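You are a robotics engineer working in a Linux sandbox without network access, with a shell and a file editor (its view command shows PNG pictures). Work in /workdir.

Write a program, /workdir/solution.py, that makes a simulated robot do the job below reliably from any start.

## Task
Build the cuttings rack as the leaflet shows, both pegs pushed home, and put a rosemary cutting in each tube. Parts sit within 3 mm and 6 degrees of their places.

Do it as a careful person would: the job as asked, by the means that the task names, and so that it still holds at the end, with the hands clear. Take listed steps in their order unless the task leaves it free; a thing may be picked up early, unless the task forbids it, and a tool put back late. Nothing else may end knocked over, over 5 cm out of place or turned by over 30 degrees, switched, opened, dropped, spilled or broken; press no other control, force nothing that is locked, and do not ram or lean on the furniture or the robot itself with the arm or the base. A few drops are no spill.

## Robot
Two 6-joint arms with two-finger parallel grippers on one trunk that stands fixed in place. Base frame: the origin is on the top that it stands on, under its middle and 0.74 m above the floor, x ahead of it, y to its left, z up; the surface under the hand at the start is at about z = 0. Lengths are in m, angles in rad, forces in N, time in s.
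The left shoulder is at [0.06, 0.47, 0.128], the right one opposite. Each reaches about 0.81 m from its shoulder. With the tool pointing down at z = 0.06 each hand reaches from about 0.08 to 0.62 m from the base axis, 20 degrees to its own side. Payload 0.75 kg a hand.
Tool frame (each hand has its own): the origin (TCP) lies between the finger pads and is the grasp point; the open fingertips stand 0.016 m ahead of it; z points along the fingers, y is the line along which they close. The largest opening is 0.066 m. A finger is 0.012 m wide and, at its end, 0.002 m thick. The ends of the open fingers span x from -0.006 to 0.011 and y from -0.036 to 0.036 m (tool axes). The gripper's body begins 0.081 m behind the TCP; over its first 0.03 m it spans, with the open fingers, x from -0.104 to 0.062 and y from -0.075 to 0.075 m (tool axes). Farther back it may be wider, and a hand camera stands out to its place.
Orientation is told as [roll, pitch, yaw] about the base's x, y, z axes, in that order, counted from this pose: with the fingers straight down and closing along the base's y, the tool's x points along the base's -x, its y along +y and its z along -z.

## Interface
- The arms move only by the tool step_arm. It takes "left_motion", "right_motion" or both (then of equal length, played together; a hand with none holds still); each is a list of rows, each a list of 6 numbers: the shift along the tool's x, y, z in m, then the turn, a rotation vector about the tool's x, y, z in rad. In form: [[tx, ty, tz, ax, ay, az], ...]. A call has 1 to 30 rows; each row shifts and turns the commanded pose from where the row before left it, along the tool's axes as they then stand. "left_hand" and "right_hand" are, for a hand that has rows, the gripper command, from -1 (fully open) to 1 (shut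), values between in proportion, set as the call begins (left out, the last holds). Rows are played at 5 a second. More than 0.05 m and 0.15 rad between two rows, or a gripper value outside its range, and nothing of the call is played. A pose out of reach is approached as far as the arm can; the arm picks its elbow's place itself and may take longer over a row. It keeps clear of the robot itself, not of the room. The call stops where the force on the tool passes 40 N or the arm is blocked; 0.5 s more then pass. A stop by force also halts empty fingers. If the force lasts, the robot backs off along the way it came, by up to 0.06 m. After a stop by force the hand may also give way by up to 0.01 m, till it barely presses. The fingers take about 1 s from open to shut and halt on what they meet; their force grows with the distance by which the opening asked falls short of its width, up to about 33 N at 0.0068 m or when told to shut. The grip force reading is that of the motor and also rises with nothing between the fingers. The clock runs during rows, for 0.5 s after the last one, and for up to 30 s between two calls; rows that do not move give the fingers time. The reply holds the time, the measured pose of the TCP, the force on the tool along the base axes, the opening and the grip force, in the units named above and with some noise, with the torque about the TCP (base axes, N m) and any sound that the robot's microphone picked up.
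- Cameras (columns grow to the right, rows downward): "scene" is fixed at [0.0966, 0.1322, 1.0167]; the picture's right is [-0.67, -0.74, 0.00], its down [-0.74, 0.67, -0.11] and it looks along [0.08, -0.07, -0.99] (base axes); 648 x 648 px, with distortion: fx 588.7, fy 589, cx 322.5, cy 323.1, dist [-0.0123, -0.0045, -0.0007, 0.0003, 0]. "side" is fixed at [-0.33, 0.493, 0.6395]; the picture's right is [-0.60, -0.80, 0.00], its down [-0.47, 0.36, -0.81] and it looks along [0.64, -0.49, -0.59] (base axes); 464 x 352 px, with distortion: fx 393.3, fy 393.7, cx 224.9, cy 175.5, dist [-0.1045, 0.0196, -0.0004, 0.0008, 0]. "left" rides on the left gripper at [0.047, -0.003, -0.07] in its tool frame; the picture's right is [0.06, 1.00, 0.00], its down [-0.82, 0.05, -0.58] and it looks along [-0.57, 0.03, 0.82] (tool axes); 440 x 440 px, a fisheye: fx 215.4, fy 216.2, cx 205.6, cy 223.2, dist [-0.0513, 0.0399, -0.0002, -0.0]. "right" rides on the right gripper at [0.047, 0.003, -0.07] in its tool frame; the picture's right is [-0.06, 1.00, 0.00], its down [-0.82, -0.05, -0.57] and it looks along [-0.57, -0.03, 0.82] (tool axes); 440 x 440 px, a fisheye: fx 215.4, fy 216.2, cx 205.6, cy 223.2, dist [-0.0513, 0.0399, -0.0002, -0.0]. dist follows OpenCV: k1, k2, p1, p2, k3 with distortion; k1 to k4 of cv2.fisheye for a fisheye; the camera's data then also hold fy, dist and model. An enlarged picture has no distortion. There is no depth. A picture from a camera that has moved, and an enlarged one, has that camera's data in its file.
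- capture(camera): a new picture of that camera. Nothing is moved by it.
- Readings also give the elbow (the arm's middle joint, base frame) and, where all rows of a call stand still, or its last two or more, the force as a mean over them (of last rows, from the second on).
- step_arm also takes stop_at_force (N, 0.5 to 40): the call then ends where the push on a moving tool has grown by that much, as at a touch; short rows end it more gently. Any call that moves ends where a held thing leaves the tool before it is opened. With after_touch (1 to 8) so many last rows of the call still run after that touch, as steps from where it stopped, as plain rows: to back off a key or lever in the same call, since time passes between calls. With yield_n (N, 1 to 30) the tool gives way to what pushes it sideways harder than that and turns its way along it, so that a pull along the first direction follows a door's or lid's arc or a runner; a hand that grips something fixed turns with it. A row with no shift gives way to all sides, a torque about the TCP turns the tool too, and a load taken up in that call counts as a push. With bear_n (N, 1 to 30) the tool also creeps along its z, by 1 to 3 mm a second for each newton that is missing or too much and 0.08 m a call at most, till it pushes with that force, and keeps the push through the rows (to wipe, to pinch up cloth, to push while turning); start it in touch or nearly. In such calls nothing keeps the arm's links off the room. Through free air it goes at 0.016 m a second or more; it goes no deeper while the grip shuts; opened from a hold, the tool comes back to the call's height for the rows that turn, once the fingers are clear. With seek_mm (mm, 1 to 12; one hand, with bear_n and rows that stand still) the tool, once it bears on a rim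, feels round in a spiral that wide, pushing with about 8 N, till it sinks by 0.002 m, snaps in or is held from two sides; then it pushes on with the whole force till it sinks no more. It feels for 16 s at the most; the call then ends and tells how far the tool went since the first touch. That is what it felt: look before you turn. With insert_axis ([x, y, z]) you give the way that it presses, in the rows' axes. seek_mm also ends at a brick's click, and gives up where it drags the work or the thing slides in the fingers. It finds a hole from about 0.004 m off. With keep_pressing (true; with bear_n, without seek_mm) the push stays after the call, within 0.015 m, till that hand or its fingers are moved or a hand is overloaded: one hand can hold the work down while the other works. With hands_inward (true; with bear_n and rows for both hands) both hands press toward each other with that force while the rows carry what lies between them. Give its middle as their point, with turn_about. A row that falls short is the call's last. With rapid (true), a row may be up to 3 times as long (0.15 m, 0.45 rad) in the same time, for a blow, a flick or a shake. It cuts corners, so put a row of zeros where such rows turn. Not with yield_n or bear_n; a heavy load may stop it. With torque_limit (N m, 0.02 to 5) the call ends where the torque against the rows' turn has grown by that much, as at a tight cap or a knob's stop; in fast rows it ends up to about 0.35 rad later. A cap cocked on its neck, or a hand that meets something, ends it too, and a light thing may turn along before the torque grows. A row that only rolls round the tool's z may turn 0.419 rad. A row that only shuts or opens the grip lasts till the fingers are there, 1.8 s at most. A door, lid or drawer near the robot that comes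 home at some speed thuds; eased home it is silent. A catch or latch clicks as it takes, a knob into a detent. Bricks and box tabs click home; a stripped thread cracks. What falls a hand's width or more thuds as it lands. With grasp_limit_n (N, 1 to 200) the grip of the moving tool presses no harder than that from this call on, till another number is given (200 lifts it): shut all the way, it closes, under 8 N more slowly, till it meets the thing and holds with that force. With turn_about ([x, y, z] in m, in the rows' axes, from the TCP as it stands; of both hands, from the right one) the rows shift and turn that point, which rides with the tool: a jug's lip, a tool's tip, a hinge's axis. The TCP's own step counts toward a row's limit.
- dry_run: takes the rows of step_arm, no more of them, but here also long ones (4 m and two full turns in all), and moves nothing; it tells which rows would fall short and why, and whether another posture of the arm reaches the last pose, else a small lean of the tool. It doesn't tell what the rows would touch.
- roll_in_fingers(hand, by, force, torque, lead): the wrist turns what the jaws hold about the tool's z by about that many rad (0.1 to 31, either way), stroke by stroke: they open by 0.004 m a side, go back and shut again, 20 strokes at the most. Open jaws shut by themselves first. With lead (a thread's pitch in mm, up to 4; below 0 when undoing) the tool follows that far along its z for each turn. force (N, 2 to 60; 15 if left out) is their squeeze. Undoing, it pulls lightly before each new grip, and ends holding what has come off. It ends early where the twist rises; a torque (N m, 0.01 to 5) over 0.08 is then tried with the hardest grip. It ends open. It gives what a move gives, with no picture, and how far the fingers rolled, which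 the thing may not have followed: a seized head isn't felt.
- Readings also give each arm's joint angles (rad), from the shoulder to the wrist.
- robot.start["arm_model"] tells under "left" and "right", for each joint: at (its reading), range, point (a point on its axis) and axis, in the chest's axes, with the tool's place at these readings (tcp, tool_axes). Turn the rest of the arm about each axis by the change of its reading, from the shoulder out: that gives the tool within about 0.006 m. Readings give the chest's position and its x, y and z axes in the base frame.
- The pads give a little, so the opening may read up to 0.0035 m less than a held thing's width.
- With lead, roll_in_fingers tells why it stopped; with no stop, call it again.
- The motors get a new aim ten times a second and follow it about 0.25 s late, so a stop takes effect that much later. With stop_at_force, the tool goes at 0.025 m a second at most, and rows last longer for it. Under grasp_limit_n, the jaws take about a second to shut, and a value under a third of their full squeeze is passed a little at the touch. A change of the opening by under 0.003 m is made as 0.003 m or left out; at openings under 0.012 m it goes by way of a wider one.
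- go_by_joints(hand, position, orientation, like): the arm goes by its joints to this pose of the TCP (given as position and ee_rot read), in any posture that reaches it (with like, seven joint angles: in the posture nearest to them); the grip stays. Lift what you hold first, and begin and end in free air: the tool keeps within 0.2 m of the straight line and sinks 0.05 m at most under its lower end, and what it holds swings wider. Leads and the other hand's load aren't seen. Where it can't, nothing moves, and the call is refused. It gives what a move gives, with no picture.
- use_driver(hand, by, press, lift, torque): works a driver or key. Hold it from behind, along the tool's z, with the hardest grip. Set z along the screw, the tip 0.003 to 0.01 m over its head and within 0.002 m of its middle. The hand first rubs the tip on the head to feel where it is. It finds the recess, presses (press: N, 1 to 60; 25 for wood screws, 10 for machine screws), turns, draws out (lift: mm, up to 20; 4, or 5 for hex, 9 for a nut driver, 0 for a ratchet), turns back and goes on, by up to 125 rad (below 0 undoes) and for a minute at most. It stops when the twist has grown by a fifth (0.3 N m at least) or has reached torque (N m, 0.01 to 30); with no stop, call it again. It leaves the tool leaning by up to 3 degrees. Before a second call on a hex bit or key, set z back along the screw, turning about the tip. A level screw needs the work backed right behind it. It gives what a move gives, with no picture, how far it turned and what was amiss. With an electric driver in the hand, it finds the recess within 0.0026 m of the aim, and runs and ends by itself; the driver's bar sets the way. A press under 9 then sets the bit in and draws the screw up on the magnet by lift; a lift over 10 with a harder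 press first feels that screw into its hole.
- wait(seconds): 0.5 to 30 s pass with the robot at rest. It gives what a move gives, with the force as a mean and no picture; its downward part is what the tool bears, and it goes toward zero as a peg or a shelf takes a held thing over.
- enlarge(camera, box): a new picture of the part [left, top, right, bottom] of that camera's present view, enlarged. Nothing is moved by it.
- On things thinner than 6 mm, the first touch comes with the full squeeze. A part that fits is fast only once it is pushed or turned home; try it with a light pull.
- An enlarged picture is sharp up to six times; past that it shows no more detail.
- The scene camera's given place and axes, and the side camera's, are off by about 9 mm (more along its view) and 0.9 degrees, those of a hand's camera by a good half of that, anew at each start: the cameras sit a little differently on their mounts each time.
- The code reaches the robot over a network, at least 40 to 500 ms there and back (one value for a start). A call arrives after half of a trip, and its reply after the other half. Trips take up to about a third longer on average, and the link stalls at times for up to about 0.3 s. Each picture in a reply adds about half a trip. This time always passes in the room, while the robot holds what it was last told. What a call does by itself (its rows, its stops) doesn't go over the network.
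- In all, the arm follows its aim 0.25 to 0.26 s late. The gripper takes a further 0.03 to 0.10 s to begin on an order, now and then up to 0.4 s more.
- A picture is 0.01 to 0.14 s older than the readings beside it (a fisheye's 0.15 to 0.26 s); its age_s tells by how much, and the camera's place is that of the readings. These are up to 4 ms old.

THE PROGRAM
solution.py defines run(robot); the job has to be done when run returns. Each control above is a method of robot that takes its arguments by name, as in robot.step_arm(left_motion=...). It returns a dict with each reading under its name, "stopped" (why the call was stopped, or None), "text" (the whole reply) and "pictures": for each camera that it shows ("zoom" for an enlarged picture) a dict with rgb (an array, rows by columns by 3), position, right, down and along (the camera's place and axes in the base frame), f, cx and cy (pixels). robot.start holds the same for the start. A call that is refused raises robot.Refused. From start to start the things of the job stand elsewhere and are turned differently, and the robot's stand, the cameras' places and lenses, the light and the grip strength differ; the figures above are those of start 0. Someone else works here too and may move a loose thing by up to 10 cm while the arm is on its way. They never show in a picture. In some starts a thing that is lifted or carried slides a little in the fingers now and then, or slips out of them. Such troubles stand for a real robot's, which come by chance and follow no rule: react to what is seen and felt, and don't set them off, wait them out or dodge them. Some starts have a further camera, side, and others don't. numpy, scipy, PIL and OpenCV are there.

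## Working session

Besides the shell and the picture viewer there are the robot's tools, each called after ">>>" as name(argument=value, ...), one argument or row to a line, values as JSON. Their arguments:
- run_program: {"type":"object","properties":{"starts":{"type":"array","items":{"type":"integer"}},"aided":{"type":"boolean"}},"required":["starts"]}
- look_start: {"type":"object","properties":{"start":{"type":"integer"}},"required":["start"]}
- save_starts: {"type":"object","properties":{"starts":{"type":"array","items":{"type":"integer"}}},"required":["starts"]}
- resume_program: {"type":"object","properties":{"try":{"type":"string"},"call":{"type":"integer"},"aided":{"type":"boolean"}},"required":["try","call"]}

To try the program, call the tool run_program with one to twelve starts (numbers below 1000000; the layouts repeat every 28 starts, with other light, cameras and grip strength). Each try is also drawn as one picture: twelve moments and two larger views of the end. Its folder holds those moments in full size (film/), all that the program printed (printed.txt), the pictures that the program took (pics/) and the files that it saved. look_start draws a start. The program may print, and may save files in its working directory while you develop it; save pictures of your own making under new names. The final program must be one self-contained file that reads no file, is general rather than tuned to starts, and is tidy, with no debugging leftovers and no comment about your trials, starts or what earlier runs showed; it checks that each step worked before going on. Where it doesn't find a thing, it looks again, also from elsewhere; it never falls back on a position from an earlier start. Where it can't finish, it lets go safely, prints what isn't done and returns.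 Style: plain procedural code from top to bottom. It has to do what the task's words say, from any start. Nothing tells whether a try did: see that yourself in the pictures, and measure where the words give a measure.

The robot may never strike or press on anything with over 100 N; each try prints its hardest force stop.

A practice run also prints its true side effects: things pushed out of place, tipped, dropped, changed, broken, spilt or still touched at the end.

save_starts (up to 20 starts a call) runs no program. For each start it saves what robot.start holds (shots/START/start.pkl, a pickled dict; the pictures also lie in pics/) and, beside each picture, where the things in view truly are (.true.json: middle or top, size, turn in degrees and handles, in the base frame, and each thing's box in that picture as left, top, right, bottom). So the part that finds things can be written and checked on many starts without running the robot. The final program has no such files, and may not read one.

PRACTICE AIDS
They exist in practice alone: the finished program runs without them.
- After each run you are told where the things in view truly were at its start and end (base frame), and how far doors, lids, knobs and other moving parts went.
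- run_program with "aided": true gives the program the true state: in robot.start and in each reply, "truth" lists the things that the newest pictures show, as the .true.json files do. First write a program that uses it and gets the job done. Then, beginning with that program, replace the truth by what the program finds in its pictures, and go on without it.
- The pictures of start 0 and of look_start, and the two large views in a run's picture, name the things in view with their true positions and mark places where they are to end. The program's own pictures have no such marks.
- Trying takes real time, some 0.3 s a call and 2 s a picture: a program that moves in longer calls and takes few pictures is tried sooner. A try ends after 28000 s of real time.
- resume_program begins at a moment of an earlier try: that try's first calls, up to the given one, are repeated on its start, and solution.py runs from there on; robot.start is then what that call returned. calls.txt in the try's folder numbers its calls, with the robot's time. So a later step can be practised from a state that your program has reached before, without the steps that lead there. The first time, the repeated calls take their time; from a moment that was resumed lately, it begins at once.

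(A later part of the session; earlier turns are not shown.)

>>> run_program(
  starts=[13,14,16,20,21,25],
)

```text
start 13: the program ran to its end; ended at 200 s after 94 calls; force stops 0; side effects: none; picture: runs/008_start13/film.png
truly, at the start (base frame, m): slate base middle [0.196, -0.013, 0.012], turned 70.0 degrees; oak rail middle [0.355, 0.009, 0.008], turned -96.0 degrees; oak upright middle [0.376, 0.215, 0.081], turned -90.0 degrees; walnut peg middle [0.277, 0.232, 0.05], turned -95.0 degrees; clear tube middle [0.226, 0.275, 0.067], turned -90.0 degrees; clear tube middle [0.286, 0.275, 0.067], turned -90.0 degrees; clear tube middle [0.346, 0.275, 0.067], turned -90.0 degrees; clear tube middle [0.406, 0.275, 0.067], turned -90.0 degrees; oak upright middle [0.376, -0.215, 0.091], turned -90.0 degrees; walnut peg middle [0.289, -0.233, 0.06], turned -108.0 degrees; corked cutting middle [0.023, -0.28, 0.015], turned 156.0 degrees; corked cutting middle [0.143, -0.254, 0.015], turned -171.0 degrees; corked cutting middle [0.324, -0.33, 0.015], turned 57.0 degrees; corked cutting middle [0.429, -0.345, 0.014], turned -131.0 degrees; rack leaflet middle [0.565, 0.058, 0.133], turned -94.0 degrees; water tank middle [0.399, -0.405, 0.05], turned -90.0 degrees
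truly, at the end (base frame, m): slate base middle [0.196, -0.013, 0.012], turned 70.0 degrees; oak rail middle [0.355, 0.009, 0.008], turned -96.0 degrees; oak upright middle [0.376, 0.215, 0.081], turned -90.0 degrees; walnut peg middle [0.277, 0.232, 0.05], turned -95.0 degrees; clear tube middle [0.226, 0.275, 0.067], turned -90.0 degrees; clear tube middle [0.286, 0.275, 0.067], turned -90.0 degrees; clear tube middle [0.346, 0.275, 0.067], turned -90.0 degrees; clear tube middle [0.406, 0.275, 0.067], turned -90.0 degrees; oak upright middle [0.376, -0.215, 0.091], turned -90.0 degrees; walnut peg middle [0.289, -0.233, 0.06], turned -108.0 degrees; corked cutting middle [0.023, -0.28, 0.015], turned 156.0 degrees; corked cutting middle [0.143, -0.254, 0.015], turned -171.0 degrees; corked cutting middle [0.324, -0.33, 0.015], turned 57.0 degrees; corked cutting middle [0.429, -0.345, 0.014], turned -131.0 degrees; rack leaflet middle [0.565, 0.058, 0.133], turned -94.0 degrees
time 239.8445017337799
time 251.88381028175354

start 14: the program ran to its end; ended at 224 s after 95 calls; force stops 0; side effects: none; picture: runs/008_start14/film.png
truly, at the start (base frame, m): slate base middle [0.135, 0.068, 0.012], turned 98.0 degrees; oak rail middle [0.363, 0.019, 0.008], turned -79.0 degrees; oak upright middle [0.376, 0.215, 0.081], turned -90.0 degrees; walnut peg middle [0.268, 0.218, 0.05], turned -94.0 degrees; clear tube middle [0.226, 0.275, 0.067], turned -90.0 degrees; clear tube middle [0.286, 0.275, 0.067], turned -90.0 degrees; clear tube middle [0.346, 0.275, 0.067], turned -90.0 degrees; clear tube middle [0.406, 0.275, 0.067], turned -90.0 degrees; oak upright middle [0.376, -0.215, 0.091], turned -90.0 degrees; walnut peg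 middle [0.289, -0.23, 0.06], turned -74.0 degrees; corked cutting middle [0.106, -0.159, 0.015], turned 108.0 degrees; corked cutting middle [0.102, -0.341, 0.015], turned -125.0 degrees; corked cutting middle [0.269, -0.347, 0.015], turned 42.0 degrees; corked cutting middle [0.167, -0.262, 0.015], turned -33.0 degrees; rack leaflet middle [0.553, -0.089, 0.133], turned -86.0 degrees; water tank middle [0.399, -0.405, 0.05], turned -90.0 degrees
truly, at the end (base frame, m): slate base middle [0.135, 0.068, 0.012], turned 98.0 degrees; oak rail middle [0.363, 0.019, 0.008], turned -79.0 degrees; oak upright middle [0.376, 0.215, 0.081], turned -90.0 degrees; walnut peg middle [0.268, 0.218, 0.05], turned -94.0 degrees; clear tube middle [0.226, 0.275, 0.067], turned -90.0 degrees; clear tube middle [0.286, 0.275, 0.067], turned -90.0 degrees; clear tube middle [0.346, 0.275, 0.067], turned -90.0 degrees; clear tube middle [0.406, 0.275, 0.067], turned -90.0 degrees; oak upright middle [0.376, -0.215, 0.091], turned -90.0 degrees; walnut peg middle [0.289, -0.23, 0.06], turned -74.0 degrees; corked cutting middle [0.106, -0.159, 0.015], turned 108.0 degrees; corked cutting middle [0.102, -0.341, 0.015], turned -125.0 degrees; corked cutting middle [0.269, -0.347, 0.015], turned 42.0 degrees; corked cutting middle [0.167, -0.262, 0.015], turned -33.0 degrees; rack leaflet middle [0.553, -0.089, 0.133], turned -86.0 degrees
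time 260.1546573638916
time 272.9442934989929

start 16: the program ran to its end; ended at 243 s after 95 calls; force stops 0; side effects: none; picture: runs/008_start16/film.png
truly, at the start (base frame, m): slate base middle [0.168, 0.005, 0.012], turned 111.0 degrees; oak rail middle [0.386, 0.0, 0.008], turned -90.0 degrees; oak upright middle [0.376, 0.215, 0.081], turned -90.0 degrees; walnut peg middle [0.29, 0.224, 0.05], turned -84.0 degrees; clear tube middle [0.226, 0.275, 0.067], turned -90.0 degrees; clear tube middle [0.286, 0.275, 0.067], turned -90.0 degrees; clear tube middle [0.346, 0.275, 0.067], turned -90.0 degrees; clear tube middle [0.406, 0.275, 0.067], turned -90.0 degrees; oak upright middle [0.376, -0.215, 0.091], turned -90.0 degrees; walnut peg middle [0.284, -0.233, 0.06], turned -105.0 degrees; corked cutting middle [0.295, -0.318, 0.015], turned -87.0 degrees; corked cutting middle [0.312, 0.003, 0.015], turned -50.0 degrees; corked cutting middle [0.135, -0.231, 0.015], turned 155.0 degrees; corked cutting middle [0.457, -0.268, 0.015], turned 21.0 degrees; rack leaflet middle [0.56, 0.025, 0.133], turned -96.0 degrees; water tank middle [0.399, -0.405, 0.05], turned -90.0 degrees
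truly, at the end (base frame, m): slate base middle [0.168, 0.005, 0.012], turned 111.0 degrees; oak rail middle [0.386, 0.0, 0.008], turned -90.0 degrees; oak upright middle [0.376, 0.215, 0.081], turned -90.0 degrees; walnut peg middle [0.29, 0.224, 0.05], turned -84.0 degrees; clear tube middle [0.226, 0.275, 0.067], turned -90.0 degrees; clear tube middle [0.286, 0.275, 0.067], turned -90.0 degrees; clear tube middle [0.346, 0.275, 0.067], turned -90.0 degrees; clear tube middle [0.406, 0.275, 0.067], turned -90.0 degrees; oak upright middle [0.376, -0.215, 0.091], turned -90.0 degrees; walnut peg middle [0.284, -0.233, 0.06], turned -105.0 degrees; corked cutting middle [0.295, -0.318, 0.015], turned -87.0 degrees; corked cutting middle [0.312, 0.003, 0.015], turned -50.0 degrees; corked cutting middle [0.135, -0.231, 0.015], turned 155.0 degrees; corked cutting middle [0.457, -0.268, 0.015], turned 21.0 degrees; rack leaflet middle [0.56, 0.025, 0.133], turned -96.0 degrees
time 283.52430415153503
time 297.05283975601196

start 20: the program ran to its end; ended at 204 s after 95 calls; force stops 0; side effects: none; picture: runs/008_start20/film.png
truly, at the start (base frame, m): slate base middle [0.272, 0.012, 0.012], turned -92.0 degrees; oak rail middle [0.405, -0.003, 0.008], turned -90.0 degrees; oak upright middle [0.376, 0.215, 0.081], turned -90.0 degrees; walnut peg middle [0.245, 0.221, 0.05], turned -89.0 degrees; clear tube middle [0.226, 0.275, 0.067], turned -90.0 degrees; clear tube middle [0.286, 0.275, 0.067], turned -90.0 degrees; clear tube middle [0.346, 0.275, 0.067], turned -90.0 degrees; clear tube middle [0.406, 0.275, 0.067], turned -90.0 degrees; oak upright middle [0.376, -0.215, 0.091], turned -90.0 degrees; walnut peg middle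 [0.254, -0.221, 0.06], turned -90.0 degrees; corked cutting middle [0.231, -0.32, 0.014], turned -103.0 degrees; corked cutting middle [0.123, 0.03, 0.015], turned 126.0 degrees; corked cutting middle [0.303, -0.332, 0.014], turned -124.0 degrees; corked cutting middle [0.466, -0.375, 0.014], turned 2.0 degrees; rack leaflet middle [0.565, 0.055, 0.133], turned -95.0 degrees; water tank middle [0.399, -0.405, 0.05], turned -90.0 degrees
truly, at the end (base frame, m): slate base middle [0.272, 0.012, 0.012], turned -92.0 degrees; oak rail middle [0.405, -0.003, 0.008], turned -90.0 degrees; oak upright middle [0.376, 0.215, 0.081], turned -90.0 degrees; walnut peg middle [0.245, 0.221, 0.05], turned -89.0 degrees; clear tube middle [0.226, 0.275, 0.067], turned -90.0 degrees; clear tube middle [0.286, 0.275, 0.067], turned -90.0 degrees; clear tube middle [0.346, 0.275, 0.067], turned -90.0 degrees; clear tube middle [0.406, 0.275, 0.067], turned -90.0 degrees; oak upright middle [0.376, -0.215, 0.091], turned -90.0 degrees; walnut peg middle [0.254, -0.221, 0.06], turned -90.0 degrees; corked cutting middle [0.231, -0.32, 0.014], turned -103.0 degrees; corked cutting middle [0.123, 0.03, 0.015], turned 126.0 degrees; corked cutting middle [0.303, -0.332, 0.014], turned -124.0 degrees; corked cutting middle [0.466, -0.375, 0.014], turned 2.0 degrees; rack leaflet middle [0.565, 0.055, 0.133], turned -95.0 degrees
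time 249.93594217300415
time 265.5233910083771

start 21: the program ran to its end; ended at 211 s after 95 calls; force stops 0; side effects: none; picture: runs/008_start21/film.png
truly, at the start (base frame, m): slate base middle [0.169, 0.002, 0.012], turned 77.0 degrees; oak rail middle [0.327, 0.002, 0.008], turned -76.0 degrees; oak upright middle [0.376, 0.215, 0.081], turned -90.0 degrees; walnut peg middle [0.242, 0.22, 0.05], turned -82.0 degrees; clear tube middle [0.226, 0.275, 0.067], turned -90.0 degrees; clear tube middle [0.286, 0.275, 0.067], turned -90.0 degrees; clear tube middle [0.346, 0.275, 0.067], turned -90.0 degrees; clear tube middle [0.406, 0.275, 0.067], turned -90.0 degrees; oak upright middle [0.376, -0.215, 0.091], turned -90.0 degrees; walnut peg middle [0.269, -0.226, 0.06], turned -89.0 degrees; corked cutting middle [0.305, -0.356, 0.014], turned 97.0 degrees; corked cutting middle [0.484, -0.194, 0.015], turned -161.0 degrees; corked cutting middle [0.142, -0.259, 0.015], turned 30.0 degrees; corked cutting middle [0.365, -0.339, 0.014], turned -99.0 degrees; rack leaflet middle [0.559, 0.093, 0.133], turned -94.0 degrees; water tank middle [0.399, -0.405, 0.05], turned -90.0 degrees
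truly, at the end (base frame, m): slate base middle [0.169, 0.002, 0.012], turned 77.0 degrees; oak rail middle [0.327, 0.002, 0.008], turned -76.0 degrees; oak upright middle [0.376, 0.215, 0.081], turned -90.0 degrees; walnut peg middle [0.242, 0.22, 0.05], turned -82.0 degrees; clear tube middle [0.226, 0.275, 0.067], turned -90.0 degrees; clear tube middle [0.286, 0.275, 0.067], turned -90.0 degrees; clear tube middle [0.346, 0.275, 0.067], turned -90.0 degrees; clear tube middle [0.406, 0.275, 0.067], turned -90.0 degrees; oak upright middle [0.376, -0.215, 0.091], turned -90.0 degrees; walnut peg middle [0.269, -0.226, 0.06], turned -89.0 degrees; corked cutting middle [0.305, -0.356, 0.014], turned 97.0 degrees; corked cutting middle [0.484, -0.194, 0.015], turned -161.0 degrees; corked cutting middle [0.142, -0.259, 0.015], turned 30.0 degrees; corked cutting middle [0.365, -0.339, 0.014], turned -99.0 degrees; rack leaflet middle [0.559, 0.093, 0.133], turned -94.0 degrees
time 264.72944951057434
time 275.10545682907104

start 25: the program ran to its end; ended at 199 s after 94 calls; force stops 0; side effects: none; picture: runs/008_start25/film.png
truly, at the start (base frame, m): slate base middle [0.222, 0.0, 0.012], turned 81.0 degrees; oak rail middle [0.35, 0.017, 0.008], turned -96.0 degrees; oak upright middle [0.376, 0.215, 0.081], turned -90.0 degrees; walnut peg middle [0.295, 0.209, 0.05], turned -50.0 degrees; clear tube middle [0.226, 0.275, 0.067], turned -90.0 degrees; clear tube middle [0.286, 0.275, 0.067], turned -90.0 degrees; clear tube middle [0.346, 0.275, 0.067], turned -90.0 degrees; clear tube middle [0.406, 0.275, 0.067], turned -90.0 degrees; oak upright middle [0.376, -0.215, 0.091], turned -90.0 degrees; walnut peg middle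 [0.275, -0.234, 0.06], turned -28.0 degrees; corked cutting middle [0.17, -0.263, 0.015], turned -23.0 degrees; corked cutting middle [0.474, -0.26, 0.015], turned -137.0 degrees; corked cutting middle [0.407, -0.335, 0.015], turned 84.0 degrees; corked cutting middle [0.331, -0.326, 0.014], turned -75.0 degrees; rack leaflet middle [0.592, 0.096, 0.133], turned -91.0 degrees; water tank middle [0.399, -0.405, 0.05], turned -90.0 degrees
truly, at the end (base frame, m): slate base middle [0.222, 0.0, 0.012], turned 81.0 degrees; oak rail middle [0.35, 0.017, 0.008], turned -96.0 degrees; oak upright middle [0.376, 0.215, 0.081], turned -90.0 degrees; walnut peg middle [0.295, 0.209, 0.05], turned -50.0 degrees; clear tube middle [0.226, 0.275, 0.067], turned -90.0 degrees; clear tube middle [0.286, 0.275, 0.067], turned -90.0 degrees; clear tube middle [0.346, 0.275, 0.067], turned -90.0 degrees; clear tube middle [0.406, 0.275, 0.067], turned -90.0 degrees; oak upright middle [0.376, -0.215, 0.091], turned -90.0 degrees; walnut peg middle [0.275, -0.234, 0.06], turned -28.0 degrees; corked cutting middle [0.17, -0.263, 0.015], turned -23.0 degrees; corked cutting middle [0.474, -0.26, 0.015], turned -137.0 degrees; corked cutting middle [0.407, -0.335, 0.015], turned 84.0 degrees; corked cutting middle [0.331, -0.326, 0.014], turned -75.0 degrees; rack leaflet middle [0.592, 0.096, 0.133], turned -91.0 degrees
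time 243.51145958900452
time 256.42114996910095
```

```bash
cd /workdir; ls; ls dev runs; wc -l dev/*.py; cat dev/kin.py
```

```text
a1.py
a2.py
a3.py
a4.py
a5.py
a6.py
a7.py
cal13.pkl
dev
dims.py
mos.py
pics
runs
shots
solution.py
start0
v
w13.pkl
dev:
cam.py
dbg.py
e2.py
e3.py
e4.py
fit.py
kin.py
shape.py
x.py

runs:
003_start4
004_start4
005_start4
006_start13
006_start4
006_start6
007_start13
008_start13
008_start14
008_start16
008_start20
008_start21
008_start25
   15 dev/cam.py
   10 dev/dbg.py
   10 dev/e2.py
   58 dev/e3.py
   32 dev/e4.py
   88 dev/fit.py
   52 dev/kin.py
   87 dev/shape.py
   20 dev/x.py
  372 total
import numpy as np, cv2, pickle
from scipy.spatial.transform import Rotation
SIDE = {"left": -1.0, "right": 1.0}
DOWN = np.diag([-1.0, 1.0, -1.0])
LOW = np.array([-3.054, -1.815, 0.035, -3.054, -1.832, -3.054])
HIGH = np.array([3.054, 1.221, 3.106, 3.054, 2.199, 3.054])
UPPER, FORE, HAND, CRANK = np.hypot(0.3, 0.06), 0.3, 0.1997, np.arctan2(0.06, 0.3)
def rx(a): c,s=np.cos(a),np.sin(a); return np.array([[1,0,0],[0,c,-s],[0,s,c]])
def ry(a): c,s=np.cos(a),np.sin(a); return np.array([[c,0,s],[0,1,0],[-s,0,c]])
def rz(a): c,s=np.cos(a),np.sin(a); return np.array([[c,-s,0],[s,c,0],[0,0,1]])
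def pose(R=np.eye(3),p=(0,0,0)):
    T=np.eye(4);T[:3,:3]=R;T[:3,3]=p;return T
def inv(T): return pose(T[:3,:3].T,-T[:3,:3].T@T[:3,3])
def rotvec(R): return Rotation.from_matrix(R).as_rotvec()
def rot(v): return cv2.Rodrigues(np.asarray(v,float))[0]
def unit(v): v=np.asarray(v,float); return v/np.linalg.norm(v)
def wrap(a): return (a+np.pi)%(2*np.pi)-np.pi
def shoulder(h): return np.array([0.06,-0.47*SIDE[h],0.128])
def chain(h,q):
    s=SIDE[h]; R1=rz(s*q[0]); o=shoulder(h)
    el=o+R1@ry(q[1]+CRANK)[:,2]*UPPER
    R3=R1@ry(q[1]+q[2]); w=el+R3[:,2]*FORE
    R4=R3@rz(s*q[3]); R6=R4@ry(q[4])@rz(s*q[5])
    T=pose(R6,w+R6[:,2]*HAND)
    axes=np.array([[0,0,s],R1[:,1],R1[:,1],s*R3[:,2],R4[:,1],s*R6[:,2]])
    return T,axes,np.array([o,o,el,w,w,w])
def fk(h,q): return chain(h,q)[0]
def jac(h,q):
    T,a,p=chain(h,q); return np.vstack([np.cross(a,T[:3,3]-p).T,a.T])
def ik(h,T):
    s=SIDE[h]; w=T[:3,3]-T[:3,2]*HAND-shoulder(h); d=np.linalg.norm(w)
    if d>UPPER+FORE-1e-4 or d<0.08: return []
    a=np.arctan2(w[1],w[0]); lean=np.arctan2(np.hypot(w[0],w[1]),w[2])
    up=lean-np.arccos((UPPER**2+d*d-FORE**2)/(2*UPPER*d)); fo=lean+np.arccos((FORE**2+d*d-UPPER**2)/(2*FORE*d))
    M=(rz(a)@ry(fo)).T@T[:3,:3]; out=[]
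    for k in (1,-1):
        q=np.array([s*a,up-CRANK,fo-up+CRANK,s*np.arctan2(k*M[1,2],k*M[0,2]),k*np.arccos(np.clip(M[2,2],-1,1)),s*np.arctan2(k*M[2,1],-k*M[2,0])])
        if (q>LOW).all() and (q<HIGH).all(): out.append(q)
    return out
def ik_near(h,T,q0):
    o=ik(h,T)
    return min(o,key=lambda q:np.abs(q-q0).sum()) if o else None
def read_pose(r,h): return pose(Rotation.from_euler('xyz',r[h+'_ee_rot']).as_matrix()@DOWN,r[h+'_position'])
def read_q(r,h): return np.delete(np.array(r[h+'_joint angles']),2)
def euler(T): return Rotation.from_matrix(T[:3,:3]@DOWN).as_euler('xyz').tolist()
def row(A,B):
    D=inv(A)@B; return D[:3,3].tolist()+rotvec(D[:3,:3]).tolist()
def line(A,B,dl=0.03,da=0.12):
    v=rotvec(A[:3,:3].T@B[:3,:3]); n=int(max(1,np.ceil(np.linalg.norm(B[:3,3]-A[:3,3])/dl),np.ceil(np.linalg.norm(v)/da)))
    return [pose(A[:3,:3]@rot(v*k/n),A[:3,3]+(B[:3,3]-A[:3,3])*k/n) for k in range(1,n+1)]
def tool(p,azim=0.0,tilt=0.0,roll=0.0):
    return pose(rz(azim)@ry(-tilt)@DOWN@rz(roll),p)
```

```bash
cd /workdir; cat dev/cam.py dev/shape.py dev/fit.py dev/dbg.py dev/x.py
```

```text
def cam_pose(p): 
    U,_,V=np.linalg.svd(np.column_stack([p['right'],p['down'],p['along']])); return pose(U@V,p['position'])
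def to_pixel(p,X):
    X=np.asarray(X,float); z=np.maximum(X[...,2],1e-6); model=p.get('model')
    if model=='fisheye':
        r=np.hypot(X[...,0],X[...,1])+1e-12; t=np.arctan2(r,X[...,2]); k=p['dist']; t2=t*t
        s=t*(1+t2*(k[0]+t2*(k[1]+t2*(k[2]+t2*k[3]))))/r; x,y=X[...,0]*s,X[...,1]*s
    else:
        x,y=X[...,0]/z,X[...,1]/z
        if model=='radial':
            k=p['dist']; r2=np.minimum(x*x+y*y,2.0); s=1+r2*(k[0]+r2*(k[1]+r2*k[4]))
            x,y=x*s+2*k[2]*x*y+k[3]*(r2+2*x*x),y*s+k[2]*(r2+2*y*y)+2*k[3]*x*y
    return np.stack([p['f']*x+p['cx'],p.get('fy',p['f'])*y+p['cy']],-1)
def apply(T,P): return np.asarray(P)@T[:3,:3].T+T[:3,3]
def project(p,P,C=None): return to_pixel(p,apply(inv(cam_pose(p) if C is None else C),P))
from scipy.spatial import ConvexHull
MM=0.001
def loft(sections, at=(0,0,0), turn=np.eye(3)):
    """Sections are (z, radius) or (z, half x, half y) in mm; gives one outline of corners each."""
    out=[]
    for z,*size in sections:
        if len(size)==1:
            a=np.linspace(0,2*np.pi,32,endpoint=False); xy=size[0]*np.column_stack([np.cos(a),np.sin(a)])
        else: xy=np.array([[1,1],[-1,1],[-1,-1],[1,-1]])*size
        out.append((np.column_stack([xy,np.full(len(xy),z)])@turn.T+at)*MM)
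    return out
def hulls(lofts):
    out=[]
    for rings in lofts:
        for a,b in zip(rings,rings[1:]):
            if np.linalg.norm(a.mean(0)-b.mean(0))>1e-6:
                out.append(np.unique(ConvexHull(np.vstack([a,b])).equations.round(7),axis=0))
    return out
def depth(planes,P): return (P@planes[:,:3].T+planes[:,3]).max(-1)
def distance(shape,P):
    return np.min([depth(s,P) for s in shape['solids']],0)
def make_shape(solids,holes=(),step=0.003):
    shape=dict(solids=hulls(solids),holes=hulls(holes),flanks=[])
    P,D,tag=[],[],[]
    for li,rings in enumerate(list(solids)+list(holes)):
        lines=[(r[i-1],r[i]) for r in rings for i in range(len(r))]
        for a,b in zip(rings,rings[1:]):
            if len(a)==4: lines+=list(zip(a,b))
            elif li<len(solids) and b[0,2]-a[0,2]>0.002: shape['flanks'].append((a[0,0],a[0,2],b[0,0],b[0,2]))
        for k,(a,b) in enumerate(lines):
            length=np.linalg.norm(b-a)
            if length<0.0045 and len(rings[0])==4: continue
            n=max(1,round(length/(step*max(1,length/0.06)**0.5)))
            for t in (np.arange(n)+0.5)/n: P.append(a+t*(b-a)); D.append((b-a)/length); tag.append(li*1000+k)
    P,D=np.array(P),np.array(D)
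    u=np.cross(D,[0.31,0.57,0.76]); u/=np.linalg.norm(u,axis=1,keepdims=True); a=np.linspace(0,2*np.pi,36,endpoint=False)
    around=P[:,None]+0.0004*(u[:,None]*np.cos(a)[:,None]+np.cross(D,u)[:,None]*np.sin(a)[:,None])
    inside=distance(shape,around)<0
    for h in shape['holes']: inside&=depth(h,around)>0
    n=inside.sum(1); real=(n>2)&(n<34)&(np.abs(n-18)>=3)
    corners=np.vstack([r for rings in solids for r in rings])
    shape.update(points=P[real],ways=D[real],tag=np.array(tag)[real],low=corners.min(0),high=corners.max(0),corners=corners)
    return shape
def plate(hx,hy,top,holes): return make_shape([loft([(0,hx,hy),(top,hx,hy)])],holes)
def pit(x,y,z0,z1,*size): return loft([(z0,*size),(z1,*size),(z1+1,*size)],(x,y,0))
SLOTS=(-125,125); SOCKETS=(-78,-26,26,78)
SHAPES={
 'base':plate(150,45,24,[pit(x,0,8,24,8.4,15.4) for x in SLOTS]+[pit(x,0,8,24,13.4) for x in SOCKETS]),
 'rail':plate(150,25,16,[pit(x,0,0,16,8.4,15.4) for x in SLOTS]+[pit(x,0,0,16,13.4) for x in SOCKETS]),
 'left holder':plate(56,120,40,[pit(-30,y,4,40,13.5) for y in (-90,-30,30,90)]),
 'right holder':plate(56,120,50,[pit(30,y,4,50,11.5) for y in (-90,-30,30,90)]),
 'upright':make_shape([loft([(0,6.1,13.1),(3,8,15),(16,8,15),(16,8,23),(76,8,23),(76,8,15),(110,8,15),(113,6.1,13.1)])],[loft([(-16,4.35,4.35),(-15,4.35,4.35),(15,4.35,4.35),(16,4.35,4.35)],(0,0,97.1),rx(np.pi/2))],0.002),
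 'peg':make_shape([loft([(0,8.5,8.5),(1.5,10,10),(28,10,10),(28,3.9,3.9),(77.5,3.9,3.9),(80,2.5,2.5)])],step=0.0015),
 'tube':make_shape([loft([(0,10),(2.5,12.5),(125,12.5)])],[loft([(3,11),(125,11),(126,11)])]),
 'cutting':make_shape([loft([(-10,8.5),(-6,9.9),(0,9.9),(0,14.5),(13.2,14.5),(14,13.7)]),loft([(-44,1.4),(-10,1.4)])],step=0.002),
}
def span(planes,P,way):
    rate=way@planes[:,:3].T; t=-(P@planes[:,:3].T+planes[:,3])/np.where(np.abs(rate)<1e-9,1e-9,rate)
    return np.where(rate<=-1e-9,t,-9).max(1),np.where(rate>-1e-9,t,9).min(1)
def hidden(shape,P,eye,skin):
    way=eye-P; far=np.linalg.norm(way,axis=1); way=way/far[:,None]; out=np.zeros(len(P),bool)
    mid=(shape['low']+shape['high'])/2
    near=np.linalg.norm(np.cross(mid-P,way),axis=1)<np.linalg.norm(shape['high']-mid)
    if not near.any(): return out
    P,way,far=P[near],way[near],far[near]
    gaps=[span(h,P,way) for h in shape['holes']]
    for s in shape['solids']:
        a,b=span(s,P,way); a,b=np.maximum(a,0),np.minimum(b,far); length=b-a
        for c,d in gaps: length=length-np.maximum(0,np.minimum(b,d)-np.maximum(a,c))
        out[near]|=length>skin
    return out
def outline(shape,eye):
    P,D,tag=[shape['points']],[shape['ways']],[shape['tag']]
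    for k,(r0,z0,r1,z1) in enumerate(shape['flanks']):
        reach=np.hypot(*eye[:2]); r=r0+(r1-r0)*(eye[2]-z0)/(z1-z0)
        if abs(r)<reach:
            for s in (1,-1):
                a=np.arctan2(eye[1],eye[0])+s*np.arccos(r/reach); out=np.array([np.cos(a),np.sin(a),0])
                p,q=out*r0+[0,0,z0],out*r1+[0,0,z1]; n=max(2,round((z1-z0)/0.002)); t=(np.arange(n)[:,None]+0.5)/n
                P.append(p+t*(q-p)); D.append(np.tile(unit(q-p),(n,1))); tag.append(np.full(n,9000+k))
    return np.vstack(P),np.vstack(D),np.concatenate(tag)
def lump(*corners):
    corners=np.array(corners,float)*MM
    return dict(solids=[np.unique(ConvexHull(corners).equations.round(7),axis=0)],holes=[],low=corners.min(0),high=corners.max(0))
FINGER=lump(*[(x*w,y,z) for z,w,t in ((17,7,3),(-55,26,22),(-81,26,22)) for x in (1,-1) for y in (-0.7,t)])
def fingers(tool_pose,opening):
    return [(FINGER,tool_pose@pose(rz(a))@pose(p=[0,opening/2,0])) for a in (0,np.pi)]
def tone(pic):
    if 'tone' not in pic:
        v=np.sqrt(pic['rgb'].astype(np.float32)+6); v*=10/np.percentile(v,75)
        grey=v.mean(2,keepdims=True)
        pic['tone']=cv2.GaussianBlur(grey,(0,0),0.6)[...,None]+2.5*cv2.GaussianBlur(v-grey,(0,0),1.0)
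    return pic['tone']
def edge_maps(pic,blur):
    """For eight directions, how much of an edge across that direction lies within about blur pixels."""
    maps=pic.setdefault('maps',{})
    if 0 not in maps:
        gx,gy=(cv2.Sobel(tone(pic),cv2.CV_32F,*d,scale=0.125) for d in ((1,0),(0,1)))
        xx,xy,yy=((a*b).mean(2) for a,b in ((gx,gx),(gx,gy),(gy,gy))); maps[0]=[]
        for a in np.arange(8)*np.pi/8:
            c,s=np.float32(np.cos(a)),np.float32(np.sin(a)); across=np.maximum(xx*c*c+2*xy*c*s+yy*s*s,0)
            m=np.maximum(np.sqrt(across)-1.7*np.sqrt(np.maximum(xx+yy-across,0)),0); maps[0].append(m*m/(m*m+0.04))
    if blur not in maps:
        disc=cv2.getStructuringElement(cv2.MORPH_ELLIPSE,(2*(blur//2)+1,)*2)
        maps[blur]=np.array([cv2.GaussianBlur(cv2.dilate(m,disc),(0,0),blur*0.6) for m in maps[0]])
    return maps[blur]
def in_picture(pic,u,margin=4):
    h,w=pic['rgb'].shape[:2]; ok=(u[...,0]>margin)&(u[...,0]<w-1-margin)&(u[...,1]>margin)&(u[...,1]<h-1-margin)
    if pic.get('model')=='fisheye': ok&=np.hypot(u[...,0]-pic['cx'],u[...,1]-pic['cy'])<225
    return ok
def visible_edges(pic,C,shape,T,others):
    """Edge points and their directions (in the shape's frame) that the camera at C sees."""
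    P,D,tag=outline(shape,apply(inv(T),C[:3,3])); X=apply(inv(C)@T,P)
    ok=(X[:,2]>0.01)&in_picture(pic,to_pixel(pic,X)); P,D,tag=P[ok],D[ok],tag[ok]
    for other,O in [(shape,T)]+list(others):
        ok=~hidden(other,apply(inv(O)@T,P),apply(inv(O),C[:3,3]),0.0004 if O is T else 0.002); P,D,tag=P[ok],D[ok],tag[ok]
    return P,D,tag
def linearise(views,place,x):
    """Pixels, normals and pixel Jacobians of all visible edge points; place(x) gives (camera, part) poses by view."""
    now=place(x); moved=[place(x+0.01*e) for e in np.eye(len(x))]; out=[]
    for k,(pic,shape,others) in enumerate(views):
        C,T=now[k]; P,D,tag=visible_edges(pic,C,shape,T,others(x) if callable(others) else others); M=inv(C)@T
        u=to_pixel(pic,apply(M,P)); t=to_pixel(pic,apply(M,P+1e-4*D))-u; size=np.linalg.norm(t,axis=1)
        ok=size>0.25*1e-4*pic['f']/np.linalg.norm(apply(M,P),axis=1); P,u,t=P[ok],u[ok],t[ok]/size[ok,None]
        J=np.stack([(to_pixel(pic,apply(inv(m[k][0])@m[k][1],P))-u)/0.01 for m in moved],-1)
        out.append(dict(pic=pic,u=u,normal=t[:,::-1]*[1,-1],J=J,P=P,tag=tag[ok],M=M))
    return out
def search(views,place,x,spread=1.0,count=1500):
    """Coarse search: a shrinking cloud of guesses is scored against blurred edge maps."""
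    rng=np.random.default_rng(0); seen=[]
    parts=linearise(views,place,x); total=sum(len(v['u']) for v in parts)
    if total<15: return x
    for v in parts:
        keep=rng.random(len(v['u']))<350/total; n=v['normal'][keep]
        seen.append((v['pic'],v['u'][keep],v['J'][keep],np.round(np.arctan2(n[:,1],n[:,0])*8/np.pi).astype(int)%8))
    J=np.vstack([s[2] for s in seen]); reach=spread*np.sqrt((J**2).sum((1,2)).mean())
    values,axes=np.linalg.eigh(np.einsum('nij,nik->jk',J,J)/len(J)); gain=np.sqrt(np.maximum(values,1e-9))
    cloud=rng.normal(size=(3*count,len(x)))*spread; cloud[0]=0
    for blur in [b for b in (8,5,5,3,3,2,2,1,1) if b<=max(1,reach/2.5)]:
        score=-0.002*((cloud+x)**2).sum(1)
        for pic,u,Ju,way in seen:
            maps=edge_maps(pic,blur); q=u+(cloud@Ju.reshape(-1,len(x)).T).reshape(len(cloud),-1,2)+0.5
            col,line_=(np.clip(q[...,i],0,maps.shape[2-i]-1).astype(int) for i in (0,1))
            score+=maps[way,line_,col].sum(1)/len(J)
        best=cloud[np.argsort(-score)[:count//30]]
        jitter=(rng.normal(size=(count,len(x)))*np.minimum(0.7*blur/gain,0.5*spread))@axes.T
        cloud=np.vstack([best,best[rng.integers(len(best),size=count)]+jitter*rng.uniform(0.3,1.2,(count,1))])
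    return x+best[0]
def edge_offsets(v,window):
    """Along each normal: the offset of the likeliest edge within the window, and its strength."""
    s=np.arange(-np.ceil(2*window)-1.5,np.ceil(2*window)+2,0.5); n=v['normal']; profile=0
    for side in (-1.5,0,1.5):
        q=(v['u'][:,None]+s[:,None]*n[:,None]+side*(n[:,::-1]*[1,-1])[:,None]).astype(np.float32)
        profile=profile+cv2.remap(tone(v['pic']),q[...,0],q[...,1],cv2.INTER_LINEAR,borderMode=cv2.BORDER_REPLICATE)/3
    g=np.sqrt(((profile[:,2:]-profile[:,:-2])**2).mean(2)); s=s[2:-2]
    a,b,c=g[:,:-2],g[:,1:-1],g[:,2:]
    rank=((b>=a)&(b>c))*b/(b+0.4)*np.exp(-0.5*(s/window)**2); k=rank.argmax(1); i=np.arange(len(k))
    a,b,c=a[i,k],b[i,k],c[i,k]
    return s[k]+0.25*(a-c)/np.minimum(a-2*b+c,-1e-6),np.where(rank[i,k]>0,b,0)
def polish(views,place,x,windows=(3,2,1.5,1.2,1.0)):
    """Robust least squares on edge offsets; x is in units of its prior spread. Gives x, information, support by view."""
    for window in windows:
        parts=linearise(views,place,x); A,r,w=[np.zeros((0,len(x)))],[[]],[[]]
        for v in parts:
            if len(v['u']):
                v['off'],v['strength']=edge_offsets(v,window); s2=v['strength']**2
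                A.append(np.einsum('ni,nij->nj',v['normal'],v['J'])); r.append(v['off']); w.append(s2/(s2+0.03))
        A,r,w=np.vstack(A),np.concatenate(r),np.concatenate(w); step=np.zeros(len(x))
        for _ in range(4):
            weight=w/(1+((r-A@step)/(0.6*window))**2)**2/1.5**2
            info=(A.T*weight)@A; step=np.linalg.solve(info+np.eye(len(x)),A.T@(weight*r)-x)
        x=x+step
    support=[(int(((np.abs(v['off'])<1.0)&(v['strength']>0.12)).sum()) if len(v['u']) else 0,len(v['u'])) for v in parts]
    return x,info,support
def nudge(T,d): return pose(rot(d[3:])@T[:3,:3],T[:3,3]+d[:3])
def draw(views,place,x,scale=1):
    ims={}
    for v in linearise(views,place,x):
        pic=v['pic']
        if id(pic) not in ims: ims[id(pic)]=cv2.resize(np.ascontiguousarray(pic['rgb']),None,fx=scale,fy=scale,interpolation=cv2.INTER_CUBIC)
        if not len(v['u']): continue
        off,st=edge_offsets(v,1.0)
        for u,o,s in zip(v['u'],off,st):
            cv2.circle(ims[id(pic)],tuple(int(round(((c+0.5)*scale-0.5)*16)) for c in u),12,(0,255,0) if abs(o)<1 and s>0.12 else (255,0,255),-1,cv2.LINE_AA,4)
    return list(ims.values())
LOG=[]; CMD={}
def strip(r): return {k:v for k,v in r.items() if k not in('text','truth','pictures','arm_model')}
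def goj(robot,h,T,like=None):
    kw={} if like is None else dict(like=np.insert(like,2,0).tolist())
    r=robot.go_by_joints(hand=h,position=T[:3,3].tolist(),orientation=euler(T),**kw); CMD[h]=T
    LOG.append(dict(kind='goj',h=h,cmd=T,r=strip(r))); return r
def play(robot,h,Ts,**kw):
    for i in range(0,len(Ts),30):
        rows=[]
        for T in Ts[i:i+30]: rows.append(row(CMD[h],T)); CMD[h]=T
        r=robot.step_arm(**{h+'_motion':rows},**kw)
        LOG.append(dict(kind='step',h=h,cmd=CMD[h],r=strip(r),n=len(rows)))
        if r['stopped']: print('STOP',r['stopped'])
    return r
def mv(robot,h,T,**kw): return play(robot,h,line(CMD[h],T),**kw)
def snap(robot,cam,box=None,tag=''):
    r=robot.capture(camera=cam) if box is None else robot.enlarge(camera=cam,box=[int(b) for b in box])
    p=list(r['pictures'].values())[0]
    LOG.append(dict(kind='pic',cam=cam,pic=p,tag=tag,truth=r.get('truth'))); return p
def dump(): pickle.dump(LOG,open('log.pkl','wb'))
```

```bash
cd /workdir; cat dev/e4.py; cat a6.py; cat mos.py; cat a5.py
```

```text
def run(robot):
    import time; t0=time.time()
    S=robot.start
    for h in SIDE:
        s=SIDE[h]; CMD[h]=read_pose(S,h)
        goj(robot,h,tool([0.25,-0.6*s,0.32],-0.6*s))
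    rng=np.random.default_rng(int(S['left_position'][0]*1e4))
    for h in SIDE:
        s=SIDE[h]
        goj(robot,h,tool([0.3,-0.3*s,0.3],0.6*s))
        for g in (-1,0,0.55):
            play(robot,h,[CMD[h]]*3,**{h+'_hand':g}); snap(robot,h,tag='fing')
            w={-1:110,0:70,0.55:50}[g]; snap(robot,h,[215-w,195-w*0.6,215+w,195+w*1.4],tag='fing')
        play(robot,h,[CMD[h]],**{h+'_hand':-1})
        k=0
        while k<14:
            a=s*rng.uniform(0.7,1.25); rad=rng.uniform(0.2,0.68); tilt=rng.uniform(-0.2,1.0)
            T=tool(shoulder(h)*[1,1,0]+[rad*np.cos(a),rad*np.sin(a),rng.uniform(0.21,0.32)],a+rng.uniform(-0.6,0.6),tilt)
            q=ik_near(h,T,np.array([0,0,0,0,1,0]))
            if q is None or q[4]<0.3 or q[2]<0.25 or T[0,3]>0.38 or T[0,3]<0.15: continue
            k+=1; q0=ik_near(h,CMD[h],q); sg=rng.choice([-1,1],6)*[0.02,0.03,0.02,0.03,0.03,0.03]
            n=int(np.abs(q-q0).max()/0.05)+2
            play(robot,h,[fk(h,q0+(q-sg-q0)*i/n) for i in range(1,n+1)]+[fk(h,q),fk(h,q+sg)]); LOG[-1]['dir']=np.sign(sg)
            play(robot,h,[fk(h,q),fk(h,q-sg),fk(h,q-sg)]); LOG[-1]['dir']=-np.sign(sg)
        goj(robot,h,tool([0.25,-0.6*s,0.32],-0.6*s))
    print('time',time.time()-t0)
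    goj(robot,'left',tool([0.28,0.12,0.2],0,0))
    goj(robot,'right',tool([0.27,-0.03,0.33],np.pi/2,1.35))
    for a in (0,-np.pi/2):
        goj(robot,'left',tool([0.28,0.15,0.22],a,0))
        snap(robot,'right',tag='grip'); snap(robot,'right',[100,0,320,220],tag='grip'); snap(robot,'right',[160,0,270,110],tag='grip')
    dump(); print('time',time.time()-t0)
exec(open('a3.py').read().split("if __name__")[0])
Cs,W=pickle.load(open('w13.pkl','rb')); cal={c['i']:c['C'] for c in pickle.load(open('cal13.pkl','rb'))}
def camof(i): return Cs if P[i]['cam']=='scene' else cal[i-1]
lie=lambda yaw:rz(d(yaw))@rx(-np.pi/2)
jobs={'upright':(pose(rz(d(-90)),[0.376,-0.215,0.034]),[15,17,19,21,6],[(SHAPES['right holder'],W['right holder'])]),
 'peg':(pose(lie(-108),[0.289,-0.233,0.06])@pose(p=[0,0,-0.04]),[23,25,4],[]),
 'cutting':(pose(lie(-171+180),[0.143,-0.254,0.0145]),[27,29,8],[]),
 'tube':(pose(p=[0.286,0.275,0.004]),[70,72,11],[(SHAPES['left holder'],W['left holder'])])}
import sys
ims=[]
for n in sys.argv[1:]:
    T0,idx,oth=jobs[n]
    views=[(P[i]['pic'],SHAPES[n],oth) for i in idx]
    def place(x):
        T=nudge(T0,x[:6]*([0.003]*3+[0.03]*3))
        return [(nudge(camof(i),np.r_[0,0,0,x[6+3*k:9+3*k]*0.0015]),T) for k,i in enumerate(idx)]
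    x=search(views,place,np.zeros(6+3*len(idx))); x,info,sup=polish(views,place,x,(6,5,4,3,3,2,2))
    print(n,sup,place(x)[0][1][:3,3],x)
    ims+=draw(views,place,x,1.4)
    ims=[i[:616,:616] if i.shape[0]<700 else i[140:756,140:756] for i in ims]
mos(ims,'v/a.png',3)
import sys
from PIL import Image
def mos(files,out,cols=3,size=None):
    ims=[Image.open(f).convert('RGB') if isinstance(f,str) else Image.fromarray(f) for f in files]
    if size: ims=[i.resize((size,int(size*i.height/i.width)),Image.LANCZOS) for i in ims]
    w=max(i.width for i in ims);h=max(i.height for i in ims)
    cols=min(cols,len(ims))
    W=Image.new('RGB',(w*cols,h*((len(ims)+cols-1)//cols)))
    for k,i in enumerate(ims): W.paste(i,((k%cols)*w,(k//cols)*h))
    W.save(out)
if __name__=='__main__':
    mos(sys.argv[3:],'v/a.png',int(sys.argv[1]),int(sys.argv[2]) or None)
exec(open('a3.py').read().split("if __name__")[0])
from scipy.optimize import least_squares
np.set_printoptions(precision=2,suppress=True,linewidth=200)
cal=pickle.load(open('cal13.pkl','rb'))
S=pickle.load(open('shots/13/start.pkl','rb'))
MOUNT={h:inv(read_pose(S,h))@cam_pose(S['pictures'][h]) for h in SIDE}
def grav(h,q):
    T,a,p=chain(h,q)
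    ms=[(0.8,(p[1]+p[2])/2,1),(0.9,(p[2]+p[3])/2,2),(0.9,T[:3,3]-0.13*T[:3,2],5),(0.15,apply(T,[-0.07,0,-0.11]),5)]
    return np.array([sum(a[j]@np.cross(c-p[j],[0,0,-9.81*m]) for m,c,l in ms if l>=j) for j in range(6)])
for h in SIDE:
    D=[c for c in cal if c['h']==h]
    for name,use in (('offsets+mount',[1,1,0,0,0]),('+grav',[1,1,1,0,0]),('+base',[1,1,1,1,0]),('+sign',[1,1,1,1,1]),('base only',[0,1,0,1,0])):
        def res(x,full=False):
            R=[]
            for c in D:
                T0=c['C0']@inv(MOUNT[h]); q0=read_q(c['r'],h); q=ik_near(h,T0,q0); g=grav(h,q)
                dq=use[0]*x[:6]*0.02+use[2]*x[12:18]*0.02*g+use[4]*x[24:30]*0.01*np.tanh(g/0.05)
                C=nudge(np.eye(4),use[3]*x[18:24]*([0.005]*3+[0.01]*3))@fk(h,q+dq)@nudge(np.eye(4),x[6:12]*([0.005]*3+[0.02]*3))@MOUNT[h]
                R.append(np.r_[(c['C'][:3,3]-C[:3,3])*1000,np.degrees(rotvec(c['C'][:3,:3]@C[:3,:3].T))])
            R=np.array(R)
            return R if full else np.r_[(R/([0.5]*3+[0.1]*3)).ravel(),x*0.5]
        x=least_squares(res,np.zeros(30)).x; R=res(x,True)
        print(h,name,'rms',R.std(0),'\n    ',x[:6]*20,x[6:9]*5,x[9:12]*20,x[12:18]*20,x[18:21]*5,x[21:24]*10,x[24:]*10)
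```

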